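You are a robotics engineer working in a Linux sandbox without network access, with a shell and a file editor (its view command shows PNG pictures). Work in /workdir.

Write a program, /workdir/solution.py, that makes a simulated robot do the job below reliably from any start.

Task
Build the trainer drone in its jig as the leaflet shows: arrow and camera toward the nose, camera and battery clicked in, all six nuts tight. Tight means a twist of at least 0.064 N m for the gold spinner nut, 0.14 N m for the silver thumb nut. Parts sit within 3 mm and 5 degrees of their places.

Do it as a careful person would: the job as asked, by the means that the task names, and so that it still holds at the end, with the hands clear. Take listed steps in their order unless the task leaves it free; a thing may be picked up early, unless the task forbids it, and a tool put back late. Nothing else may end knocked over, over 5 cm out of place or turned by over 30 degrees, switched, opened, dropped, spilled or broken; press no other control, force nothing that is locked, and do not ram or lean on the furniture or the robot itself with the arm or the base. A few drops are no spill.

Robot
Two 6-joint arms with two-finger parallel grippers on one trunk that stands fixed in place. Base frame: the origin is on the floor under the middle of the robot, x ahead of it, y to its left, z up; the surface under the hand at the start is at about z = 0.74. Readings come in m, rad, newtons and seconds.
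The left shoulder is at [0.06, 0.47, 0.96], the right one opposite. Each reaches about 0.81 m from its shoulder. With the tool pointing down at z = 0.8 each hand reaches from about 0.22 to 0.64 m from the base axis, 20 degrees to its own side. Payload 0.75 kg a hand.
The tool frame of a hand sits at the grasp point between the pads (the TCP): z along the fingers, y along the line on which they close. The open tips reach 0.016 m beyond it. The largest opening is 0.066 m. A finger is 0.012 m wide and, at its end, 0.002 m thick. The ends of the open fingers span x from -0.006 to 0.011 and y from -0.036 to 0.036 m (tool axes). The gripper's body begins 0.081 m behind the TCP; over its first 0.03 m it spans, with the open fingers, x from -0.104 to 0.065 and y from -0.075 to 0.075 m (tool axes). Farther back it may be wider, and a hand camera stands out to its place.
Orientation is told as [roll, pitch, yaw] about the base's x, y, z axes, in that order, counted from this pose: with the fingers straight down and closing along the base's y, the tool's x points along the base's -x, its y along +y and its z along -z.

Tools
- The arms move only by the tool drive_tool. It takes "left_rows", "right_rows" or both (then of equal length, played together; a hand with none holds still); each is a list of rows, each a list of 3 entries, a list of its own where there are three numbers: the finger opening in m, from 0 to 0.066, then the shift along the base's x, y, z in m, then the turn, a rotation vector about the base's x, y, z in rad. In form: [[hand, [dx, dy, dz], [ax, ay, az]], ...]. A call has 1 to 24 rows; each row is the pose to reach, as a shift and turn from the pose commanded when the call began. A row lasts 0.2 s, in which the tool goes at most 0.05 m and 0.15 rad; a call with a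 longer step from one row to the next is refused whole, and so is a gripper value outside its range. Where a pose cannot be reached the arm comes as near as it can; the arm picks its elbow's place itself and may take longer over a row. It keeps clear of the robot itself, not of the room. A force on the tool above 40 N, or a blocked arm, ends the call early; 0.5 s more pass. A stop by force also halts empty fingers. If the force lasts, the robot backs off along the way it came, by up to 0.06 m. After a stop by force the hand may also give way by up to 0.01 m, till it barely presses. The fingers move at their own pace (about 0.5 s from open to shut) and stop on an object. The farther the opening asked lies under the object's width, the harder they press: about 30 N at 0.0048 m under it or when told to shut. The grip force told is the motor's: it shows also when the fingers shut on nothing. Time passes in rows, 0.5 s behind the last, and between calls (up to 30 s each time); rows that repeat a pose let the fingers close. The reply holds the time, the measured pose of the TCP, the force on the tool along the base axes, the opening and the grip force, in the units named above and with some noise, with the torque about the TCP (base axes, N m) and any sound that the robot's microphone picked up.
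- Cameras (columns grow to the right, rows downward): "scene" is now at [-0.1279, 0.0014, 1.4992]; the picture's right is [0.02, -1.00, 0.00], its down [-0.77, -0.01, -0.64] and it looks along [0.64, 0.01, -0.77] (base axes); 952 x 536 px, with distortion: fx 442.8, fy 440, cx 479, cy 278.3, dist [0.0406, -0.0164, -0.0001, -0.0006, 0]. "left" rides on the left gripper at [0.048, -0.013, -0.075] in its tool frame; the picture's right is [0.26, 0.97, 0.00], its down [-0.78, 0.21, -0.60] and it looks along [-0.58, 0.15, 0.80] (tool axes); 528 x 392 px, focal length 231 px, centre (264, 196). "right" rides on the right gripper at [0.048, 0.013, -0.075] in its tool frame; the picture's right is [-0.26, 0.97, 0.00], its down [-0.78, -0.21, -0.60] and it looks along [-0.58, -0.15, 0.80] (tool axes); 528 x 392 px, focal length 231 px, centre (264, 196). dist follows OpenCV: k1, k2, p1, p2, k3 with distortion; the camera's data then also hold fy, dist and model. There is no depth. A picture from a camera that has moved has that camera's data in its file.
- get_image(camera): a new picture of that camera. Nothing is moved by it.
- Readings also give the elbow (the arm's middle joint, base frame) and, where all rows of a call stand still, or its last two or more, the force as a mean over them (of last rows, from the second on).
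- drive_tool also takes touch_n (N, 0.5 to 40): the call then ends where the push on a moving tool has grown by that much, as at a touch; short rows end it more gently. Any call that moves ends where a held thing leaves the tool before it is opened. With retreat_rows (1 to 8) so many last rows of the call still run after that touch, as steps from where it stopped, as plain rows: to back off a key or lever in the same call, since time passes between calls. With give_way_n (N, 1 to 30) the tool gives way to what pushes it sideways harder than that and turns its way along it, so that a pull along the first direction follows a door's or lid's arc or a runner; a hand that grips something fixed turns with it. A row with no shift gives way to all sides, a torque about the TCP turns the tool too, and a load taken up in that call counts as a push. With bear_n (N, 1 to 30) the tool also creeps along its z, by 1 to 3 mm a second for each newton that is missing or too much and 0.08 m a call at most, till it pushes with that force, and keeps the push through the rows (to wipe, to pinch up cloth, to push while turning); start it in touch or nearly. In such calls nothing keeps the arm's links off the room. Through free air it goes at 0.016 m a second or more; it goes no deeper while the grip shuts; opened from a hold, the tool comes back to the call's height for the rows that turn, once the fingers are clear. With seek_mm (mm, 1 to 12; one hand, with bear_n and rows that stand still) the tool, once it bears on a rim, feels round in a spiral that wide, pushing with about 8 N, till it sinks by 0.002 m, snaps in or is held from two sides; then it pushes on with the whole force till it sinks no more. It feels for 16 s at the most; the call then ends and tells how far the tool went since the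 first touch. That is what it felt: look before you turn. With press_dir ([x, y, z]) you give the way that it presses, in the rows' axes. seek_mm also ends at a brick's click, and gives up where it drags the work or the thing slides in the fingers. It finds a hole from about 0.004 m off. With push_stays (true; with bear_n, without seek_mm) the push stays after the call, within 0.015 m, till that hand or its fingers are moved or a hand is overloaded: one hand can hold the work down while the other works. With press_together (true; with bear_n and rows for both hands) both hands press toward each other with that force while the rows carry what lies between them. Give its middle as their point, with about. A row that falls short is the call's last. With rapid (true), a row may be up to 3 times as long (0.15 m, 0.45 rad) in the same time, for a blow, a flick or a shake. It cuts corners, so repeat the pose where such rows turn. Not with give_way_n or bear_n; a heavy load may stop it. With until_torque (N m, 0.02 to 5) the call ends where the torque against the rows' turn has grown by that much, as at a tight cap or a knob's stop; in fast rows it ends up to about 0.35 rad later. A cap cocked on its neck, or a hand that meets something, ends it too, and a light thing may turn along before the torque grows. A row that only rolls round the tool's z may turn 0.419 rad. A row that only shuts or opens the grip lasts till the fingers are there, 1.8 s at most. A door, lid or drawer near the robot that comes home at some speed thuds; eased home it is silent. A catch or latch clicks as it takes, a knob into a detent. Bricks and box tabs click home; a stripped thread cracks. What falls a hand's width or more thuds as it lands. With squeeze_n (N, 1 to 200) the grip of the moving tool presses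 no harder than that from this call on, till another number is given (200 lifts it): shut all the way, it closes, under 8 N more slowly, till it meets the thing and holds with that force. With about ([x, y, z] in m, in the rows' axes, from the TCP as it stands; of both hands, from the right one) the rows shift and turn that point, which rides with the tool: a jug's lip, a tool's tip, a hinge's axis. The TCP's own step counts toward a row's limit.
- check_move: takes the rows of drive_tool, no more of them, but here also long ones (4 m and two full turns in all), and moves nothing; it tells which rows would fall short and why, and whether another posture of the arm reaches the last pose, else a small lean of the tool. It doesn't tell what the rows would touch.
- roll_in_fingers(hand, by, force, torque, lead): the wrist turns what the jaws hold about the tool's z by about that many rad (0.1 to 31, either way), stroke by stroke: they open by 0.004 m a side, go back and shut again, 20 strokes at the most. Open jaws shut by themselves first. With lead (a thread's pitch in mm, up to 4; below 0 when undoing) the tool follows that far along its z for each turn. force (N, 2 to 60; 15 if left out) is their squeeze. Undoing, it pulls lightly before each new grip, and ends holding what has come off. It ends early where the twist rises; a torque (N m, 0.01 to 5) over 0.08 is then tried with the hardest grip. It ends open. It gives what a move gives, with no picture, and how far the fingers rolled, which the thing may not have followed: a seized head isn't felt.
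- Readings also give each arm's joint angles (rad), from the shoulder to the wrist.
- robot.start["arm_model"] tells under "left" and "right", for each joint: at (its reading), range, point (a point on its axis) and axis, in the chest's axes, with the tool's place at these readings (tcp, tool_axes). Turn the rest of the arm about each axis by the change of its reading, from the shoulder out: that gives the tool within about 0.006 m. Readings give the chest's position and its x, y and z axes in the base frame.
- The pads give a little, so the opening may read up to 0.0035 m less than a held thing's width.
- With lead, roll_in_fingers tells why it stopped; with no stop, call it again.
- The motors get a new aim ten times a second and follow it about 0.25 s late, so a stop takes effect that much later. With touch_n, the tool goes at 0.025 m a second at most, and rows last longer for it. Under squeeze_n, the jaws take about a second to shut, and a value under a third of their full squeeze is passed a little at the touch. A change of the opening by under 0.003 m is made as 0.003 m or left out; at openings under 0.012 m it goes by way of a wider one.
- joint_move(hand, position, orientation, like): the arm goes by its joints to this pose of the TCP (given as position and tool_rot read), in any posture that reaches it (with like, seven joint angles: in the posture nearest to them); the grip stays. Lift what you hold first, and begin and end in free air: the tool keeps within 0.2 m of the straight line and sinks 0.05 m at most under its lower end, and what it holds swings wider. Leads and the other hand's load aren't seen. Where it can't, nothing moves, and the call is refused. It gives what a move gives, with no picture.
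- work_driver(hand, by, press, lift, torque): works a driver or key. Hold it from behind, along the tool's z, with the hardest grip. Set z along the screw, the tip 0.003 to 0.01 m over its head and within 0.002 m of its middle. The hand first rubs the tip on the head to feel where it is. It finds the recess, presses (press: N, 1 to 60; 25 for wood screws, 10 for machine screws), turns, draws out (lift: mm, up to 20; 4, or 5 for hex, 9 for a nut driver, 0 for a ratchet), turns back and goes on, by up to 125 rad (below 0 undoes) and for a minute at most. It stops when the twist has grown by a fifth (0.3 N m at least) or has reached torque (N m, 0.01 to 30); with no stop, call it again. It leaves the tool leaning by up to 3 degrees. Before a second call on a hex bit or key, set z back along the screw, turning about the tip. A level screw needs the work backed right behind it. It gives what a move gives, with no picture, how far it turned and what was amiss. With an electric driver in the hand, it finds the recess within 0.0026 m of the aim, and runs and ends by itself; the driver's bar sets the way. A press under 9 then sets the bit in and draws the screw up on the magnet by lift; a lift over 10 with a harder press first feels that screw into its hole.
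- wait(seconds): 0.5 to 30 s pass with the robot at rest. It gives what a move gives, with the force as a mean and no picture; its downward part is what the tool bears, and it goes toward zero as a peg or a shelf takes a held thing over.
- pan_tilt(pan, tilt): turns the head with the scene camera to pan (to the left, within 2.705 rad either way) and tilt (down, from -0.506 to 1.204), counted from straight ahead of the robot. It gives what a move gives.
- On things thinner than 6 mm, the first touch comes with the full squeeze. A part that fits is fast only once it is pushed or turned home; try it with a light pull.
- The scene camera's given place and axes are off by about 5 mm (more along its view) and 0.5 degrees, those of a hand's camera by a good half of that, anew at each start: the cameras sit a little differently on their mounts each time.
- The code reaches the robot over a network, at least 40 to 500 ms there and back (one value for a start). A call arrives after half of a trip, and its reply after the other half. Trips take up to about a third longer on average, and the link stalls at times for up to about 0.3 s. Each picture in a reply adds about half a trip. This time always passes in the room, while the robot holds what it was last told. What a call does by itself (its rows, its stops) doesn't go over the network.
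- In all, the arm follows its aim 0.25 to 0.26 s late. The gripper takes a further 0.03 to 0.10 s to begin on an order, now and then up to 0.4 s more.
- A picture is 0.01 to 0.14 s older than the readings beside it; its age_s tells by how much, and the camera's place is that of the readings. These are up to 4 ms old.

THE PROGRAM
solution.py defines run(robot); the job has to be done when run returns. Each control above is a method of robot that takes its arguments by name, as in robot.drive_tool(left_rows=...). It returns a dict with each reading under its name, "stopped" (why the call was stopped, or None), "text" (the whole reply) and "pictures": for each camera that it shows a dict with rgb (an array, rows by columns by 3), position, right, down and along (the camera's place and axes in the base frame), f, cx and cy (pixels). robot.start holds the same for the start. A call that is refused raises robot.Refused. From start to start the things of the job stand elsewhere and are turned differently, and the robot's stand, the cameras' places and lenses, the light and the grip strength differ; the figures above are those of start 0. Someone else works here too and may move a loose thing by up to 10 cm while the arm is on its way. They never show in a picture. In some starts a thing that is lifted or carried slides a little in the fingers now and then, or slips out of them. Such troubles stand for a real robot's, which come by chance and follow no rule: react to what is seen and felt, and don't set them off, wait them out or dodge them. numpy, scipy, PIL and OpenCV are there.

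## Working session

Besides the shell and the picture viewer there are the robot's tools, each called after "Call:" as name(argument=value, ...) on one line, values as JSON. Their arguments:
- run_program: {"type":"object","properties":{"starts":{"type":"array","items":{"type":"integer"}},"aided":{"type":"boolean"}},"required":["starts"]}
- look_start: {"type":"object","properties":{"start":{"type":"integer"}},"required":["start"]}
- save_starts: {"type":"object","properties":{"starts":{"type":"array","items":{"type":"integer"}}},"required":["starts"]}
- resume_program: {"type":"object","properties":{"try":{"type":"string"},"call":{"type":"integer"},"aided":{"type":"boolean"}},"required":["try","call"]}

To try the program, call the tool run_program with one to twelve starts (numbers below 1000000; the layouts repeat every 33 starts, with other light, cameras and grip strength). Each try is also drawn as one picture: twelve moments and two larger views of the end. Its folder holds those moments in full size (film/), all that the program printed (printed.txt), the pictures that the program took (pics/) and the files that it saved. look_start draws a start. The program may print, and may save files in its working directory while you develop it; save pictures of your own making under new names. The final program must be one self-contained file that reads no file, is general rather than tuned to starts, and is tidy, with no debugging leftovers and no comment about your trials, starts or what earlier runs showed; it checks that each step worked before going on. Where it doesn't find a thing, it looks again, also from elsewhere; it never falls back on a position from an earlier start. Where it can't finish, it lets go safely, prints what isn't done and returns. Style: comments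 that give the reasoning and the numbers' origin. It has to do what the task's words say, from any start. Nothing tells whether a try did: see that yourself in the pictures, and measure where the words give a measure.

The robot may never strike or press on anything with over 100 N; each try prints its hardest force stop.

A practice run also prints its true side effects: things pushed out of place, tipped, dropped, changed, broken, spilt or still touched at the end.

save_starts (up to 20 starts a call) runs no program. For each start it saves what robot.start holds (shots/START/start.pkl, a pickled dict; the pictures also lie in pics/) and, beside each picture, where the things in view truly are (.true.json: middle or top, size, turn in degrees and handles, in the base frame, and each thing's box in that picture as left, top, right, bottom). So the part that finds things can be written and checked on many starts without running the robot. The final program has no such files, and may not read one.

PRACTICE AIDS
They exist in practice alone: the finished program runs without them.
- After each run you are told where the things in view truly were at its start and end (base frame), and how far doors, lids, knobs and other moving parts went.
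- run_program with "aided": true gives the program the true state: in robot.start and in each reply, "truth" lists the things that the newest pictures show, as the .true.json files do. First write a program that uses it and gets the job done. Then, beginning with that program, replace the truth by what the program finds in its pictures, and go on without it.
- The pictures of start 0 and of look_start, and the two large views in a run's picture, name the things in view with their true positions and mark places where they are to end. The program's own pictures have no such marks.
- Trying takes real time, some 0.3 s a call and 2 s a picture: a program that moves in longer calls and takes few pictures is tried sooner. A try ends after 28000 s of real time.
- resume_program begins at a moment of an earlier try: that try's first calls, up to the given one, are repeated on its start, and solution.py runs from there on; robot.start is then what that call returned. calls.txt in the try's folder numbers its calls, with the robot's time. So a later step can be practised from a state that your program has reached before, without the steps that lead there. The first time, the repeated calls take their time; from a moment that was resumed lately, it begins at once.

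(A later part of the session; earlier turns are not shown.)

```bash
cd /workdir; ls; wc -l dev/*.py; ls runs | tail -15; cat dev/fitter.py
```

```text
dev
make.py
pics
runs
shots
solution.py
start0
tmp
    56 dev/arm.py
   228 dev/bench.py
   308 dev/build.py
   122 dev/calib.py
    62 dev/dbg.py
    53 dev/dlog.py
    45 dev/ex.py
   113 dev/find.py
   241 dev/fitter.py
    80 dev/geo.py
   228 dev/hand.py
    28 dev/kin.py
    62 dev/paints.py
   235 dev/parts.py
   330 dev/plan.py
    79 dev/pm.py
   227 dev/screw.py
    94 dev/shape.py
   190 dev/view.py
   287 dev/work.py
    60 dev/x1.py
    26 dev/x2.py
    33 dev/x3.py
    48 dev/x4.py
   100 dev/x5.py
    41 dev/x6.py
    81 dev/x7.py
    27 dev/x8.py
    45 dev/x9.py
  3529 total
041_start118
041_start119
041_start120
042_start121
042_start122
042_start123
042_start124
042_start125
042_start126
042_start127
042_start128
042_start129
042_start130
042_start131
042_start132
from work import *
#--


class Search:
    """Where a hole may yet be, given that the pictures place it to a millimetre and that it was not under past tries."""

    def __init__(self):
        steps = np.arange(-16, 17) * 0.25 * MM
        self.places = np.stack(np.meshgrid(steps, steps), -1)
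        self.odds = (1 + (norm(self.places) / (1.5 * MM)) ** 2) ** -2.5

    def aim(self):
        # The hand lands within about 0.7 mm of its aim.
        return np.r_[self.places.reshape(-1, 2)[cv2.GaussianBlur(self.odds, (0, 0), 3).argmax()], 0]

    def rule_out(self, start, end):
        """A blocked tip slides from about where it started to where it ends, and the hole was not on that way."""
        for place, share in ((start, 0.55), ((start + end) / 2, 0.45), (end, 0.55)):
            self.odds = self.odds * (1 - share * np.exp(-(norm(self.places - place[:2]) / MM) ** 4))


class Fitter(Worker):
    """Fits a part that is in the hand into the drone."""

    def host(self, kind, seat):
        if kind.host:
            return next(part for part in self.things if part.kind is kind.host)
        return min((part for part in self.built if part.kind in ARMS), key=lambda part: norm(part.middle - seat[:3, 3]))

    def propeller_on(self, arm):
        return next((part for part in self.built if part.kind in PROPS and self.host(part.kind, part.T) is arm), None)

    def seat_on_host(self, kind, seat):
        """A seat of the leaflet, moved along with the part that locates it."""
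        host = self.host(kind, seat)
        drawn = [T for other, place in seats_in(self.jig) if other is host.kind for T in alike(other, place)] or [self.jig]
        return host.T @ inv(min(drawn, key=lambda T: abs(T - host.T).sum())) @ seat

    def sway_of(self, part):
        """The way in which a part on a motor moves when the arm swivels on its pins, which have a few degrees of play."""
        return unit(np.cross(UP, (part.T - self.jig)[:3, 3])) * (part.kind.host is None)

    def unseat(self, part):
        self.built.remove(part)
        self.last_carried = Part(part.kind, part.T)
        self.loose.append(self.last_carried)

    def joined(self, parts):
        """Several parts as one shape in the jig's frame."""
        return Shape([solid for part in parts for solid in moved(part.kind.shape.solids, inv(self.jig) @ part.T)])

    def frame(self, but=None):
        """The jig and what is built in it, without the propellers, which spin, and their nuts."""
        return self.joined(part for part in self.fixtures[:1] + self.built if part is not but and part.kind.host or part.kind is JIG)

    def locate_frame(self, shots, site, error):
        """How the frame appears shifted round a site from the hand's present posture."""
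        T, match, length = fit(shots, self.frame(), error @ self.jig, [], [1.5 * MM, 1.5 * MM, MM] + [0.003] * 3, (5, 3, 2), 400,
                               prior=self.jig, pivot=apply(inv(self.jig), site))
        log('frame', show(pose((T @ inv(self.jig))[:3, :3], apply(T @ inv(self.jig), site) - site)), match, length)  #D
        return T @ inv(self.jig)

    def locate(self, shot, host, site, error):
        """The same for one part of the frame, which has some play in it, or for a propeller, which may have spun."""
        error = self.locate_frame([shot], site, error)
        others = [(part.kind.shape, error @ part.T) for part in self.fixtures[:1] + self.built if part is not host]
        if host.kind in PROPS:
            H, match, length = max((fit([shot], host.kind.shape, error @ host.T @ pose(rot_z(yaw)), others,
                                        [2.5 * MM, 2.5 * MM, 0.2 * MM, 0.002, 0.002, 0.1], (8, 5, 3, 2), 200)
                                    for yaw in np.radians(np.arange(-60, 60, 10))), key=lambda found: found[1])
            log('hub', show(inv(error @ host.T) @ H), match, length)  #D
            note('sight', shot, [(shot.hand.load.kind.shape, shot.tool @ shot.hand.load.T), (host.kind.shape, H)], others + [(shot.fingers, shot.tool)])  #D
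            return shifted(error, (H - error @ host.T)[:3, 3] * (match > 0.4))
        sd = [0.4 * MM, 0.4 * MM, 0.1 * MM, 0.001, 0.001, 0.008 if host.kind in ARMS else 0.004]
        H, match, length = fit([shot], host.kind.shape, error @ host.T, others, sd, (3, 2), pivot=host.kind.mates.mean(0))
        log('host', show(inv(error @ host.T) @ H), match, length)  #D
        load = shot.hand.load  #D
        note('sight', shot, ([(load.kind.shape, shot.tool @ load.T)] if load else []) + [(host.kind.shape, H)], others + [(shot.fingers, shot.tool)])  #D
        return H @ inv(host.T)

    def sight(self, hand, host, error):
        """Looks at the load and at the part that takes it."""
        shot, load = hand.look(), hand.load
        self.weigh_up(hand, shot)
        # What lies behind the load changes its match by less than a third.
        if load.match < max(0.3, 0.6 * hand.best_match):
            raise Trouble(f'the {load.kind.name} has turned in the fingers')
        shot.covered = shot.covered | cv2.dilate(shot.mask([(load.kind.shape, shot.tool @ load.T)]), np.ones((5, 5), np.uint8))
        return self.locate(shot, host, apply(shot.tool @ load.T, load.kind.marks.mean(0)), error)

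    def engage(self, hand, seat):
        """Pecks with the load until it goes onto its pins or between its walls. Returns the seat as the hand sees it.

        Each peck is aimed some 9 mm past the first touch, so that the soft arm presses with a few newtons if blocked.
        """
        load, search, error, level = hand.load, Search(), np.eye(4), -np.inf
        kind, host = load.kind, self.host(load.kind, seat)
        if kind is SPINNER:
            # The motor is hidden by then, but the blades point to its shaft.
            host = self.propeller_on(host)

        def tool(height, aside=0):
            return shifted(error @ seat, height * UP + aside) @ inv(load.T)

        def offset():
            return apply(hand.T @ load.T, kind.mates) - apply(error @ seat, kind.mates)

        def peck(aside, depth):
            """Gets over a spot, with the joints' slack taken up downward, and goes down. Returns where that began."""
            above, near = tool(kind.entry + 0.007, aside), tool(kind.entry + 0.004, aside)
            hand.follow(np.vstack([hand.line(above, 0.04), hand.line(near, 0.03, above)]))
            start = offset().mean(0)
            hand.go(tool(max(kind.entry - depth, -0.003), aside), 0.03, free=False)
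            log('peck', aside[:2] * 1e3, (start * 1e3).round(1), offset().ravel().round(4) * 1e3, (apply(hand.T, PAD)[2] - level) * 1e3)  #D
            return start

        def low():
            return offset()[:, 2].max() < kind.inside or apply(hand.T, PAD)[2] < level

        self.travel(hand, tool(kind.entry + 0.015))
        error = self.sight(hand, host, error)
        self.easiest(hand, [(seat, 0)])
        hand.go(tool(kind.entry + 0.004), 0.05)
        error = self.sight(hand, host, error)
        if not kind.fold:
            # A nut sinks by only a few millimetres, and once it is on, lifting it lifts the drone. So the height of the
            # stud's end is first felt with the nut's rim, sideways of the direction in which the soft arm slides.
            peck(4.2 * MM * unit(np.cross(UP, seat[:3, 3] - SHOULDER[hand.side])), 0.005)
            level = apply(hand.T, PAD)[2] - 0.6 * kind.entry
            error = self.sight(hand, host, error)
            log('probed', offset().ravel().round(4) * 1e3)  #D
            if low() and norm(offset()[0, :2]) < 1.7 * MM:
                return error @ seat
        for attempt in range(24):
            start = peck(search.aim(), 0.009)
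            if low() or attempt % 4 == 3:
                error = self.sight(hand, host, error)
                log('seen', attempt, offset().ravel().round(4) * 1e3)  #D
                # A nut also gets that low by sliding off the side of its stud, and is then 7 mm or more aside.
                if low() and (kind.fold or norm(offset()[0, :2]) < 4 * MM):
                    return error @ seat
            search.rule_out(start, offset().mean(0))
        raise Trouble(f'the {kind.name} does not go in')

    def insert(self, hand, seat):
        """Takes the load home and lets it go. The camera and the battery are pressed ever harder until they click."""
        load, hand.clicked = hand.load, False
        kind = load.kind
        seat = self.easiest(hand, [(T, gap(T, seat)[1]) for T in alike(kind, seat)])
        seen = self.engage(hand, seat)
        mark(self, 'engaged')  #D
        if kind in CLICKING:
            for newtons in (12, 16, 20, 24, 26):
                if not hand.clicked:
                    hand.bear(newtons)
            hand.bear(1)
            if not hand.clicked:
                raise Trouble(f'the {kind.name} does not click in')
        elif kind in PROPS:
            hand.go(shifted(hand.T, (seen - hand.T @ load.T)[2, 3] * UP), 0.04, free=False)
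        elif kind.entry > 0.006:
            hand.go(shifted(seen, -0.003 * UP) @ inv(load.T), 0.04, free=False)
        log('down', show(inv(seen) @ hand.T @ load.T))  #D
        self.let_go(hand)
        return Part(kind, seat)

    def pictures_of(self, hand, point, distance, shape):
        """Two pictures of a point of the drone, their cameras placed so that they agree on a shape in the jig's frame."""
        shots = self.overlook(hand, point, distance)
        for shot in shots:
            T = fit([shot], shape, self.jig, [], [2 * MM] * 3 + [0.005] * 3, (5, 3, 2), 400, pivot=apply(inv(self.jig), point))[0]
            shot.T = self.jig @ inv(T) @ shot.T
        return shots

    def measure(self, hand, part):
        """Looks at a built part from two sides. Returns its best fit in its seat, its best fit at all, and the pictures."""
        kind, seat, frame = part.kind, part.T, self.frame(part)
        shots, others = self.pictures_of(hand, part.middle, max(0.15, 2.2 * kind.shape.radius), frame), [(frame, self.jig)]
        starts, play = [seat], 0.7 * MM
        if kind in PROPS:
            spun = (fit(shots, kind.shape, seat @ pose(rot_z(yaw)), others, [2 * MM, 2 * MM, MM, 0.01, 0.01, 0.2], (8, 4), 100)
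                    for yaw in np.radians(np.arange(0, 120, 8)))
            seat = pose(rot_z(yaw_of(max(spun, key=lambda found: found[1])[0])), seat[:3, 3])
        if kind in ARMS:
            starts = [turned(seat, rot_z(yaw), apply(seat, kind.mates.mean(0))) for yaw in (0, 0.03, -0.03)]
        elif kind in PROPS:
            starts, play = [shifted(seat, aside * MM * self.sway_of(part)) for aside in (0, 3.5, -3.5)], 1.5 * MM
        seated = max((fit(shots, kind.shape, T, others, [play, play, 0.1 * MM, 0.001, 0.001, 0.03], (4, 3, 2), pivot=kind.mates.mean(0))
                      for T in starts), key=lambda found: found[1])
        free = max((fit(shots, kind.shape, shifted(seated[0], lift * UP), others, [3 * MM] * 3 + [0.06] * 3, (8, 5, 3, 2))
                    for lift in np.linspace(0, kind.entry, 3)), key=lambda found: found[1])
        log('PLACED', kind.name, show(inv(seat) @ seated[0]), seated[1], 'free', show(inv(seat) @ free[0]), free[1])  #D
        for shot in shots: note('check ' + kind.name, shot, [(kind.shape, seated[0]), (kind.shape, free[0])], others)  #D
        return Part(kind, *seated[:2]), Part(kind, *free[:2]), shots

    def check(self, hand, part):
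        """Makes sure that a part sits in its place; if not, it counts as loose again."""
        kind = part.kind
        seated, free, shots = self.measure(hand, part)
        if max(seated.match, free.match) < 0.3:
            self.lose(part)
        off = norm(apply(free.T, kind.mates) - apply(seated.T, kind.mates)).max()
        askew = free.match > seated.match + 0.03 and off > 2.5 * MM
        if askew or kind is BOARD and gap(arrow_way(seated, shots), seated.T)[1] > 1:
            part.T = free.T
            self.unseat(part)
            raise Trouble(f'the {kind.name} does not sit right')
        part.T = seated.T
        if not kind.host:
            self.swivel(self.host(kind, part.T), part.T[:3, 3])

    def find_nut(self, shots, nut, guess, others, rise):
        """The pose of a nut on its stud, which may be higher or lower than a guess by rise.

        A motor sways by up to 8 mm, and the gold nut on it shows better by its colour than by its edges.
        """
        gold, sway = nut.kind is SPINNER, self.sway_of(nut)
        sd = np.r_[0.8 * MM + 1.5 * MM * abs(sway[:2]), rise, 0.003, 0.003, 0.001]
        starts = [0 * UP, rise * UP, -rise * UP] + [aside * MM * sway for aside in (3, -3, 6.5, -6.5) if gold]
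        found = max((Part(nut.kind, *fit(shots, nut.kind.shape, shifted(guess, start), others, sd, (5, 3, 2))[:2]) for start in starts),
                    key=lambda seen: seen.match + gold * seen.painted(shots))
        for shot in shots: note('nut', shot, [found.body], others)  #D
        log('   match', found.match, found.painted(shots))  #D
        if (found.painted(shots) if gold else found.match) < 0.2:
            self.lose(nut)
        return found.T

    def view_nut(self, nut):
        """Measures a nut on its stud from above."""
        frame = self.frame(nut)
        shots = self.pictures_of(self.nearest(nut.middle), nut.middle, 0.15, frame)
        nut.T = self.find_nut(shots, nut, nut.T, [(frame, self.jig)], 1.5 * MM)

    def swivel(self, arm, point):
        """Notes that a motor arm has turned on its pins so that its shaft stands under a point."""
        pins = apply(arm.T, arm.kind.mates.mean(0))
        arm.T = turned(arm.T, rot_z(math.atan2(*(point - pins)[1::-1]) - yaw_of(arm.T)), pins)
        propeller = self.propeller_on(arm)
        if propeller:
            propeller.T = pose(propeller.T[:3, :3], apply(arm.T, np.array([MOTOR_X, 0, MOTOR]) * MM))
```

```bash
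cd /workdir; cat dev/hand.py dev/work.py
```

```text
from find import *
#--
# The point of the pads that is set on a hold: 3 mm up from the fingertips, in the middle of their width.
PAD = np.array([3.0, 0, 13.0]) * MM


class Trouble(Exception):
    """Something did not go as it should; the step is to be looked at afresh."""


class Stopped(Trouble):
    """The robot ended a move early: by force, by torque, or because the load left the fingers."""


def reachable(q):
    return np.all((q > LOWEST) & (q < HIGHEST), -1)


def between(A, B, share):
    return pose(rot(share * turn_of(B[:3, :3] @ A[:3, :3].T)) @ A[:3, :3], A[:3, 3] + share * (B[:3, 3] - A[:3, 3]))


def gap(A, B):
    """How far apart two poses are: in m, and in rad."""
    return norm(A[:3, 3] - B[:3, 3]), norm(turn_of(A[:3, :3] @ B[:3, :3].T))


class Hand:
    """One arm, steered by where its tool truly is: the joints' readings plus their calibrated offsets."""

    def __init__(self, robot, side):
        self.robot, self.side, self.clicked = robot, side, False
        self.calibrate(np.zeros(15))
        self.take(robot.start)
        self.opening = WIDEST
        self.lose_aim()
        self.told_mount = self.mount = inv(self.reading) @ camera_pose(robot.start['pictures'][side])
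        self.white = self.load = self.expected = self.held_width = self.best_match = None

    def calibrate(self, errors):
        """errors: the joints' offsets, a shift of the shoulder, and a shift and a turn of the tool on its wrist."""
        self.errors, self.offsets = errors, errors[:6]
        self.base, self.tip = pose(None, errors[6:9]), pose(rot(errors[12:]), errors[9:12])

    def tool_at(self, q):
        return self.base @ forward(self.side, q) @ self.tip

    def joints_for(self, T):
        return inverse(self.side, inv(self.base) @ T @ inv(self.tip))

    def take(self, reply):
        side = self.side
        turn = Rotation.from_euler('xyz', reply[side + '_tool_rot']).as_matrix()
        self.reading = pose(turn @ DOWN, reply[side + '_position'])
        self.width, self.reply = reply[side + '_width'], reply
        self.clicked = self.clicked or self.heard('snap', 'click')

    @property
    def q(self):
        return inverse(self.side, self.reading) + self.offsets

    @property
    def T(self):
        return self.tool_at(self.q)

    def lag(self, q, way):
        """How far each joint comes to rest from its aim, after moving up (way 1), down (-1) or not at all (0).

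        Sag and friction were measured in free air; the shoulder's both grow with the reach.
        """
        reach = norm(forward(self.side, q)[:2, 3] - SHOULDER[self.side][:2])
        sag = np.array([0, 7 + 40 * reach, 5, -1, 0.5, 0]) / 1000
        friction = np.array([2.5, 11 + 18 * reach, 5, 2, 4.5, 2.2]) / 1000
        return sag - way * friction

    def send(self, steps, **options):
        """Plays a list of steps, each an aim for the joints or an opening."""
        todo, last = [], self.aim
        for step in steps:
            T = last
            if np.isscalar(step):
                self.opening = float(np.clip(step, 0, WIDEST))
            else:
                T = forward(self.side, np.clip(step - self.offsets, *STOPS))
            shift, turn = gap(T, last)
            # A row may take 0.05 m and 0.15 rad.
            count = int(max(shift / 0.049, turn / 0.148)) + 1
            todo += [(self.opening, between(last, T, (k + 1) / count)) for k in range(count)]
            last = T
        for first in range(0, len(todo), 24):
            chunk = todo[first:first + 24]
            rows = [[opening, (T[:3, 3] - self.aim[:3, 3]).tolist(), turn_of(T[:3, :3] @ self.aim[:3, :3].T).tolist()]
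                    for opening, T in chunk]
            self.take(self.robot.drive_tool(**{self.side + '_rows': rows}, **options))
            self.opening, self.aim = chunk[-1]
            if self.reply['stopped']:
                self.lose_aim()
                raise Stopped(f'the {self.side} hand was stopped: {self.reply["stopped"]}')

    def lose_aim(self):
        """At the start and after a stop, the pose last commanded is known only to lie within the joints' slack."""
        self.aim, self.doubt = forward(self.side, self.idle(self.q) - self.offsets), 20.0

    def learn_aim(self, q):
        """Corrects the belief in the commanded pose by where a free move to q has ended.

        doubt is the belief's variance in units of a move's own scatter, which is about 1 mm.
        """
        meant = forward(self.side, q - self.offsets)
        self.doubt = max(self.doubt + 0.05, gap(meant, self.reading)[0] / (2 * MM) - 1.5)
        gain = self.doubt / (self.doubt + 1)
        near = between(meant, self.reading, gain)
        self.aim = pose(near[:3, :3] @ meant[:3, :3].T @ self.aim[:3, :3], self.aim[:3, 3] + near[:3, 3] - meant[:3, 3])
        self.doubt *= 1 - gain

    def jump(self, q):
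        """A joint move, which works from any posture and sets the commanded pose outright."""
        aim = self.idle(q) - self.offsets
        T = forward(self.side, aim)
        self.take(self.robot.joint_move(hand=self.side, position=T[:3, 3].tolist(), like=np.insert(aim, 2, 0).tolist(),
                                        orientation=Rotation.from_matrix(T[:3, :3] @ DOWN).as_euler('xyz').tolist()))
        self.aim, self.doubt = T, 2.0

    def leads(self, path):
        """Aims that take the joints along a path, each leading by the joint's lag. The first takes up the slack."""
        moves, way, aims = np.ptp(path, axis=0) > 0.0008, np.zeros(6), []
        for q, step in zip(path, np.gradient(path, axis=0)):
            way = np.where(moves & (abs(step) > 1e-5), np.sign(step), way)
            aims.append(q - self.lag(q, way if aims else 0.8 * way))
        return aims

    def idle(self, q):
        """The aim that leaves the joints at q in the middle of their slack."""
        return q - self.lag(q, np.zeros(6))

    def follow(self, path, free=True):
        """Takes the joints along a path and waits two rows for them to arrive. free: it is to end touching nothing."""
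        aims = self.leads(np.vstack([self.q, path]))
        self.send([*aims, aims[-1], aims[-1]])
        if free:
            self.learn_aim(path[-1])

    def line(self, goal, speed=0.1, start=None):
        """Joint angles along the straight way to a pose, row by row, slowing toward the end."""
        start = self.T if start is None else start
        shift, turn = gap(goal, start)
        rows = int(1.5 * max(shift, 0.2 * turn) / (0.2 * speed)) + 1
        shares = np.sin(np.arange(1, rows + 1) / rows * math.pi / 2)
        return self.joints_for(np.array([between(start, goal, s) for s in shares]))

    def go(self, goal, speed=0.1, free=True):
        self.follow(self.line(goal, speed), free)

    def swing(self, q, start=None):
        """Joint angles along the way to q that turns all joints evenly."""
        start = self.q if start is None else start
        rows = int(np.max(abs(q - start) / (0.06, 0.06, 0.09, 0.12, 0.12, 0.125))) + 2
        return start + (q - start) * (np.arange(1, rows + 1) / rows)[:, None]

    def settle(self, goal):
        """Nudges the pads, twice at the most, to within a millimetre of a goal. Returns how far off they still are."""
        for _ in range(2):
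            miss = apply(self.T, PAD) - apply(goal, PAD)
            log('  settle', miss * 1e3)  #D
            if max(norm(miss[:2]), abs(miss[2])) < MM:
                break
            self.go(goal, 0.03)
        return norm(apply(self.T, PAD) - apply(goal, PAD))

    def bear(self, newtons):
        """Presses straight down with a force for some three seconds."""
        try:
            self.send([self.opening] * 12, bear_n=newtons, press_dir=[0, 0, -1])
        except Stopped:
            if not self.clicked:
                raise
        log('bear', newtons, self.T[:3, 3] * 1e3, np.array(self.reply[self.side + '_wrist_force']))  #D
        self.lose_aim()

    def heard(self, *sounds):
        return any(sound in line for line in self.reply.get('text', '').splitlines() if line.startswith('heard') for sound in sounds)

    def grips(self, width):
        """Whether the shut fingers have a thing of about that width between them. The pads give by up to 3.5 mm."""
        return min(width - 3.7 * MM, 0.7 * width) < self.width < width + 6 * MM

    def look(self):
        return Shot(self, self.robot.get_image(camera=self.side)['pictures'][self.side])

    def viewpoint(self, target, distance, R, uv=(264, 80)):
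        """The tool's pose, turned by R, from which its camera shows a point at a pixel and a distance."""
        ray = unit(np.array([(uv[0] - 264) / 231, (uv[1] - 196) / 231, 1]))
        return pose(R, target - R @ apply(self.mount, ray * distance))


def table_colour(view):
    """The bare table fills most of the bench in any picture; the brighter half of it is out of the shadows."""
    grid = np.stack([*np.meshgrid(np.arange(0.28, 0.72, 0.01), np.arange(-0.5, 0.5, 0.01)), np.full((100, 44), TABLE)], -1)
    uv = view.pixels(grid)
    colours = view.colours(uv)[view.shows(uv)]
    light = colours.mean(1)
    return np.median(colours[light >= np.median(light)], 0) if len(light) > 100 else None


class Shot(View):
    """A hand camera's picture, with the fingers in it marked as covered."""

    def __init__(self, hand, picture):
        super().__init__(picture, 1.0)
        self.hand, self.width = hand, hand.width
        self.joints = inverse(hand.side, self.T @ inv(hand.told_mount))
        self.fingers = Shape(finger_solids(hand.width))
        self.place()
        self.table = table_colour(self)
        if hand.white is not None:
            self.white = hand.white

    def place(self):
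        """Works out the camera's pose by the hand's present calibration."""
        self.tool = self.hand.tool_at(self.joints + self.hand.offsets)
        self.T = self.tool @ self.hand.mount
        self.covered = cv2.dilate(self.mask([(self.fingers, self.tool)]), np.ones((5, 5), np.uint8))

    def bare(self, T=None):
        """The same picture with nothing marked as covered, for things that lie in front of the fingers."""
        view = copy.copy(self)
        view.covered, view.T = np.zeros_like(self.covered), self.T if T is None else T
        return view
from plan import *
#--


def raised(hand, T, level):
    """The joints with the tool lifted to a level, and drawn in as far as the reach demands."""
    inward = unit((SHOULDER[hand.side] - T[:3, 3]) * (1, 1, 0))
    for pull in np.arange(0, 0.15, 0.01) if level > T[2, 3] else ():
        q = hand.joints_for(shifted(T, UP * (level - T[2, 3]) + pull * inward))
        if reachable(q):
            return q
    return hand.joints_for(T)


def clearance(hand, room, path):
    """How high the hand and its load pass over things along a path of joint angles."""
    tools = np.array([hand.tool_at(q) for q in path])
    points = hand_at(tools, max(hand.width, hand.opening))
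    if hand.load:
        shape = hand.load.kind.shape
        load = apply(hand.load.T, np.vstack([shape.a, (shape.a + shape.b) / 2, shape.core]))
        points = np.hstack([points, load @ tools[:, :3, :3].transpose(0, 2, 1) + tools[:, None, :3, 3]])
    return room.headroom(points, 10).min()


def route(hand, room, goal):
    """A way to a pose: straight up, across at the lowest level that clears all by 25 mm, and straight down."""
    start, best, path = hand.T, -np.inf, None
    for level in TABLE + np.arange(0.05, 0.34, 0.02):
        up, over = raised(hand, start, level), raised(hand, goal, level)
        across = hand.swing(over, up)
        free = clearance(hand, room, np.vstack([up, across]))
        if free > best:
            best, path = free, [hand.line(hand.tool_at(up), 0.15), across, hand.line(goal, 0.15, hand.tool_at(over))]
        if free > 0.025:
            break
    return np.vstack(path)


def arrow_way(board, shots):
    """The board's pose, turned so that its white arrow and sockets lie where the pictures show them."""
    ways = [Part(BOARD, board.T @ pose(rot_z(k * math.pi / 2))) for k in range(4)]
    log('   arrow', np.array([way.painted(shots) for way in ways]))  #D
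    return max(ways, key=lambda way: way.painted(shots)).T


class Worker(Bench):
    """Carries parts about the bench."""

    def bodies(self, *but):
        return [(DISC, part.T) if part.spins else part.body for part in self.things if part not in but]

    def room(self, *but):
        return Room(self.bodies(*but))

    def around(self, part):
        return nearby([other for other in self.things if other is not part], part.middle, 0.08)

    def nearest(self, point):
        return min(self.hands, key=lambda hand: norm(point - SHOULDER[hand.side]))

    def lift(self, hand):
        """Goes straight up. In free air the hand also learns anew which pose it was last told."""
        hand.go(hand.tool_at(raised(hand, hand.T, hand.T[2, 3] + HOVER)), 0.06)

    def rest(self, hands):
        for hand in hands:
            if np.abs(hand.q - park(hand)).max() > 0.1:
                hand.follow(route(hand, self.room(), hand.tool_at(park(hand))))

    def travel(self, hand, goal):
        self.rest(other for other in self.hands if other is not hand)
        if hand.doubt > 3:
            self.lift(hand)
        hand.follow(route(hand, self.room(), goal))

    def overlook(self, hand, point, distance, headings=(0.5, -0.5)):
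        """Pictures of a point from above, from its two sides."""
        room, shots, hand.opening = self.room(), [], WIDEST
        for heading in headings:
            for d in distance + np.arange(0, 0.16, 0.02):
                q = outlook(hand, point, d, tool_turn(bearing(hand, point) + heading, 0), (264 + 150 * heading, 80), TABLE)
                if q is not None and clearance(hand, room, [q]) > 0.025:
                    self.travel(hand, hand.tool_at(q))
                    shots.append(hand.look())
                    break
        return shots

    def inspect(self, hand, part):
        """Measures a loose part closely."""
        kind, others = part.kind, self.around(part)
        shots = self.overlook(hand, part.middle, max(0.15, 2.5 * kind.shape.radius))
        seen = look_for(kind, shots, [part.T[:3, :3]] + kind.rests * (len(kind.rests) > 1), part.T, 0.01, others, (0, 0.004))
        if not kind.fold and shots:
            # A nut shows so few edges, and so many glints, that it is also tried in every way that it can lie.
            starts = (kind.resting(rot_z(yaw) @ R, seen.middle[:2]) for R in kind.rests + kind.falls for yaw in np.arange(0, 6.2, 0.52))
            T = max((fit(shots, kind.shape, T, others, [0.005, 0.005, 0.001, 0.002, 0.002, 0.2], (10, 5, 3), 80) for T in starts),
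                    key=lambda found: found[1])[0]
            seen = max(seen, Part(kind, T, agreement(shots, kind, T, others)), key=lambda part: part.match)
        level, tilt = kind.levelled(seen.T)
        log('inspect', kind.name, show(inv(part.T) @ seen.T), seen.match, 'foot', seen.foot * 1e3, 'tilt', math.degrees(tilt), 'at', seen.middle)  #D
        if tilt < 0.2 and shots:
            level = fit(shots, kind.shape, level, others, [0.003] * 3 + [0.002, 0.002, 0.05], (4, 3, 2))[0]
            flat = Part(kind, level, agreement(shots, kind, level, others))
            log('   flat', flat.match, 'foot', flat.foot * 1e3)  #D
            seen = flat if flat.match > seen.match - 0.03 else seen
        for shot in shots: note('inspect ' + kind.name, shot, [seen.body], others)  #D
        if seen.match < kind.sure - 0.1 or any(seen.clashes(other) for other in self.built):
            self.lose(part)
        seen.T = shifted(seen.T, max(0, -seen.foot) * UP)
        part.T, part.match, part.inspected = arrow_way(seen, shots) if kind is BOARD else seen.T, seen.match, True

    def lose(self, part):
        for parts in (self.loose, self.built):
            if part in parts:
                parts.remove(part)
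        self.last_seen[part.kind] = part.T
        raise Trouble(f'the {part.kind.name} is not where it should be')

    def sweep(self, hand, stagger):
        """Pictures from 0.27 m of all of the bench that a hand reaches. The fingers hide a different part of each."""
        s, room, shots = MIRROR[hand.side], self.room(), []
        hand.opening, depths = WIDEST, np.arange(0.25, 0.7, 0.11)
        for x, y in [(x, y) for y, way in ((0.5, 1), (0.28, -1), (0.08, 1)) for x in depths[::way]]:
            target = np.array([x + stagger, -s * (y + stagger), TABLE])
            q = outlook(hand, target, 0.27, tool_turn((0.2 + 12 * stagger) * s, 0), (264, 70), TABLE + 0.14)
            if q is not None and clearance(hand, room, hand.swing(q)) > 0.015:
                hand.follow(hand.swing(q))
                shots.append(hand.look())
        self.rest([hand])
        return shots

    def survey(self, done):
        """Takes stock of the whole bench, up to three times and from different places, until a test is passed."""
        shots = []
        for stagger in (0.0, 0.04, -0.04):
            if not done():
                self.rest(self.hands)
                fresh, scene = [shot for hand in self.hands for shot in self.sweep(hand, stagger)], scene_view(self.robot)
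                scene.T, shots = self.scene_error @ scene.T, shots + fresh
                self.take_stock(list(KIT) + [RACK, PEG_BOARD], [scene] + fresh, shots, (0.52, 0), (0.32, 0.72))
                log('survey', len(fresh), 'missing', [k.name for k in list(KIT) + [RACK, PEG_BOARD] if self.missing(k)])  #D

    def look_round(self, kind, T):
        """Looks for a missing part round a pose: on the table, on other things, and leaning on them."""
        wanted, point = self.missing(kind), apply(T, kind.shape.middle) * (1, 1, 0) + TABLE * UP
        shots = self.overlook(self.nearest(point), point, 0.28, (0.6, 0, -0.6))
        for shot in shots: note('search ' + kind.name, shot, [], [])  #D
        for aloft in (False, True):
            if self.missing(kind) == wanted:
                self.take_stock([kind], shots, shots, point[:2], 0.17, aloft)
        if self.missing(kind) == wanted and kind.fold:
            fall = max(0, self.room().headroom(apply(T, kind.shape.core), 0))
            part = look_askew(kind, shots, shifted(T, -fall * UP), nearby(self.things, point, 0.1))
            log('askew', part.middle, part.match)  #D
            if part.match > kind.sure + 0.08 and is_plausible(part, shots, self.things):
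                self.loose.append(part)

    def take(self, hand, part, grip):
        """Picks a part up, looking at it twice more on the way down."""
        kind, grips, others = part.kind, grips_of(part.kind), self.around(part)
        hold, width, first, shots = grips.T[grip], grips.width[grip], part.T, []

        def look():
            shots.append(hand.look())
            part.T, match, length = fit(shots, kind.shape, part.T, others, [1.5 * MM, 1.5 * MM, MM, 0.003, 0.003, 0.02], (4, 3, 2), prior=first)
            log('refit', show(inv(first) @ part.T), match, length, agreement(shots[-1:], kind, part.T, others), part.match)  #D
            note('refit ' + kind.name, shots[-1], [part.body], others)  #D
            if agreement(shots[-1:], kind, part.T, others) < 0.45 * part.match:
                raise Trouble(f'the {kind.name} has moved')

        # Should this try fail, the next one is to prefer another grip.
        self.penalty[kind] = self.penalty.get(kind, 0.0) + 0.4 * grips.like(grip)
        hand.opening = min(WIDEST, width + 0.03)
        self.travel(hand, shifted(part.T @ hold, HOVER * UP))
        look()
        room = self.room(part)
        # A finger on a propeller has to come down near the hub, where the blade is low, and is aimed before it touches.
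        spares = (0.006,) if kind in PROPS and grips.cost[grip] < ROUGH else (0.018, 0.013, 0.008)
        above = 4 * MM * UP * (kind in PROPS)
        hand.opening = min(WIDEST, width + next((spare for spare in spares if room.headroom(
            hand_at([part.T @ hold], width + spare), 3)[0] > -0.5 * MM), spares[-1]))
        hand.go(shifted(part.T @ hold, above), 0.06, free=kind in PROPS)
        look()
        if hand.settle(shifted(part.T @ hold, above)) > 5 * MM:
            raise Trouble(f'the fingers do not get round the {kind.name}')
        if kind in PROPS:
            hand.go(shifted(part.T @ hold, -2 * MM * UP), 0.03, free=False)
        log('grasp miss', show(inv(part.T @ hold) @ hand.T))  #D
        hand.send([0.0] * 5, squeeze_n=16 if kind in PROPS else 200)
        log('closed', hand.width * 1e3, 'of', width * 1e3, show(inv(part.T @ hold) @ hand.T))  #D
        if not hand.grips(width):
            raise Trouble(f'the fingers missed the {kind.name}')
        # The fingers draw the part to the middle between them.
        held = inv(hand.T) @ part.T
        held[1, 3] -= apply(held, grips.centre[grip])[1]
        self.loose.remove(part)
        hand.load, hand.expected, hand.held_width, hand.best_match = Part(kind, held), held, hand.width, 0.0
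        hand.go(shifted(hand.T, HOVER * UP), 0.06, free=False)
        self.weigh_up(hand, hand.look())

    def weigh_up(self, hand, shot):
        """Measures how the load lies in the fingers. It turns most easily about the line on which they close."""
        load, view, fingers = hand.load, shot.bare(hand.mount), [(shot.fingers, np.eye(4))]
        if not hand.grips(hand.held_width):
            raise Trouble(f'the {load.kind.name} has slipped out')
        tight = np.array([0.7 * MM, 0.3 * MM, 0.7 * MM, 0.005, 0.008, 0.015])
        loose = np.array([2 * MM, 0.5 * MM, 2 * MM, 0.06, 0.08, 0.08])

        def best(starts, sd, reaches):
            return max((fit([view], load.kind.shape, T, fingers, sd, reaches, 200, pivot=apply(inv(T), PAD))[:2] for T in starts),
                       key=lambda found: found[1])

        def slid(angles, shifts=((0, 0, 0),)):
            return [shifted(turned(hand.expected, rot_y(angle), PAD), np.array(shift) * MM) for angle in angles for shift in shifts]

        T, match = best([hand.expected], tight, (4, 3, 2))
        d = lambda T: show(pose(T[:3, :3] @ hand.expected[:3, :3].T, apply(T @ inv(hand.expected), PAD) - PAD))  #D
        log('in hand', d(T), match, hand.width * 1e3)  #D
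        # Wider searches, each made only if the match has fallen far enough, and believed only if it gains enough.
        widest = 0.12, 0.07, slid(np.arange(-0.6, 0.61, 0.15), [(0, 0, 0), (0, 0, 5), (4, 0, 0), (-4, 0, 0)]), loose, (9, 5, 3, 2)
        if load.kind in PROPS:
            searches = [(0.02, 0.0, [hand.expected @ pose(rot_z(yaw)) for yaw in np.arange(-0.4, 0.41, 0.1)], loose, (8, 5, 3, 2)), widest]
        elif load.kind is SPINNER:
            # It is mostly seen end-on, where its glints would pass for the outline of a tilted nut.
            searches = [(-1.0, 0.03, slid([0], [(2, 0, 0), (-2, 0, 0)]), tight, (4, 3, 2))]
        else:
            # What is held by a stud, a tube or a motor also turns about that.
            swung = [turned(hand.expected, rot(angle * hand.expected[:3, 2]), PAD) for angle in np.arange(-0.48, 0.49, 0.08)]
            searches = [(0.02, 0.02, slid((-0.14, -0.08, -0.04, 0.04, 0.08, 0.14)), tight * (1, 1, 1, 2, 3, 2), (6, 3, 2)),
                        (0.06, 0.04, swung, tight * (1, 1, 1, 6, 4, 3), (9, 5, 3, 2)), widest]
        for fall, gain, starts, sd, reaches in searches:
            if match < load.match - fall:
                found, better = best(starts, sd, reaches)
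                log('   slid', d(found), better)  #D
                if better > match + gain:
                    T, match, hand.expected = found, better, found
        note('held ' + load.kind.name, view, [(load.kind.shape, T)], fingers)  #D
        load.T, load.match, hand.best_match = T, match, max(match, hand.best_match)

    def easiest(self, hand, places):
        """Of some places for the load, each a pose and a cost, the one that suits the way in which it is held."""
        tools = np.array([T for T, _ in places]) @ inv(hand.load.T)
        above = tools + np.outer(np.r_[UP, 0], [0, 0, 0, 0.03])
        cost = np.maximum(strain(hand, tools), strain(hand, above)) + [cost for _, cost in places]
        k = np.argsort(cost)[:100]
        cost[k] += np.minimum(5, crowding(self.room(), tools[k], np.full(len(k), hand.width)))
        k = k[cost[k].argmin()]
        if not np.isfinite(cost[k]):
            raise Trouble(f'the {hand.load.kind.name} cannot be brought there as it is held')
        return places[k][0]

    def let_go(self, hand):
        hand.send([hand.width + 0.012] * 3)
        hand.load = None

    def set_down(self, hand, goal):
        """Lowers the load until the bench bears it, 3 mm past where it should touch."""
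        load = hand.load
        self.travel(hand, shifted(goal, 0.025 * UP) @ inv(load.T))
        self.weigh_up(hand, hand.look())
        goal = self.easiest(hand, [(goal, 0)])
        hand.go(shifted(goal, -0.003 * UP) @ inv(load.T), 0.04, free=False)
        log('set down', show(inv(goal) @ hand.T @ load.T))  #D
        self.let_go(hand)
        self.loose.append(Part(load.kind, goal))
        self.lift(hand)

    def put_aside(self, hand):
        """Sets the load down on a free spot: as it usually lies if the grip allows that, or else as it is held."""
        load, room = hand.load, self.room()
        places = resting_places(load.kind, room, self.jig, load.kind.rests)
        held = (hand.T @ load.T)[:3, :3]
        self.set_down(hand, self.easiest(hand, places + [
            (load.kind.resting(rot_z(yaw_of(T)) @ held, apply(T, load.kind.shape.middle)[:2]), 3 + cost) for T, cost in places]))

    def recover(self):
        """After a mishap: lifts the hands clear, sets down what they still hold, and notes where the rest was lost."""
        for hand in self.hands:
            if hand.load and not hand.grips(hand.held_width):
                self.last_seen[hand.load.kind], hand.load = hand.T @ hand.load.T, None
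            if not hand.load and hand.opening < hand.width + 0.004:
                self.let_go(hand)
            if clearance(hand, self.room(), [hand.q]) < 0.03 or hand.doubt > 3:
                self.lift(hand)
            if hand.load:
                self.put_aside(hand)
```

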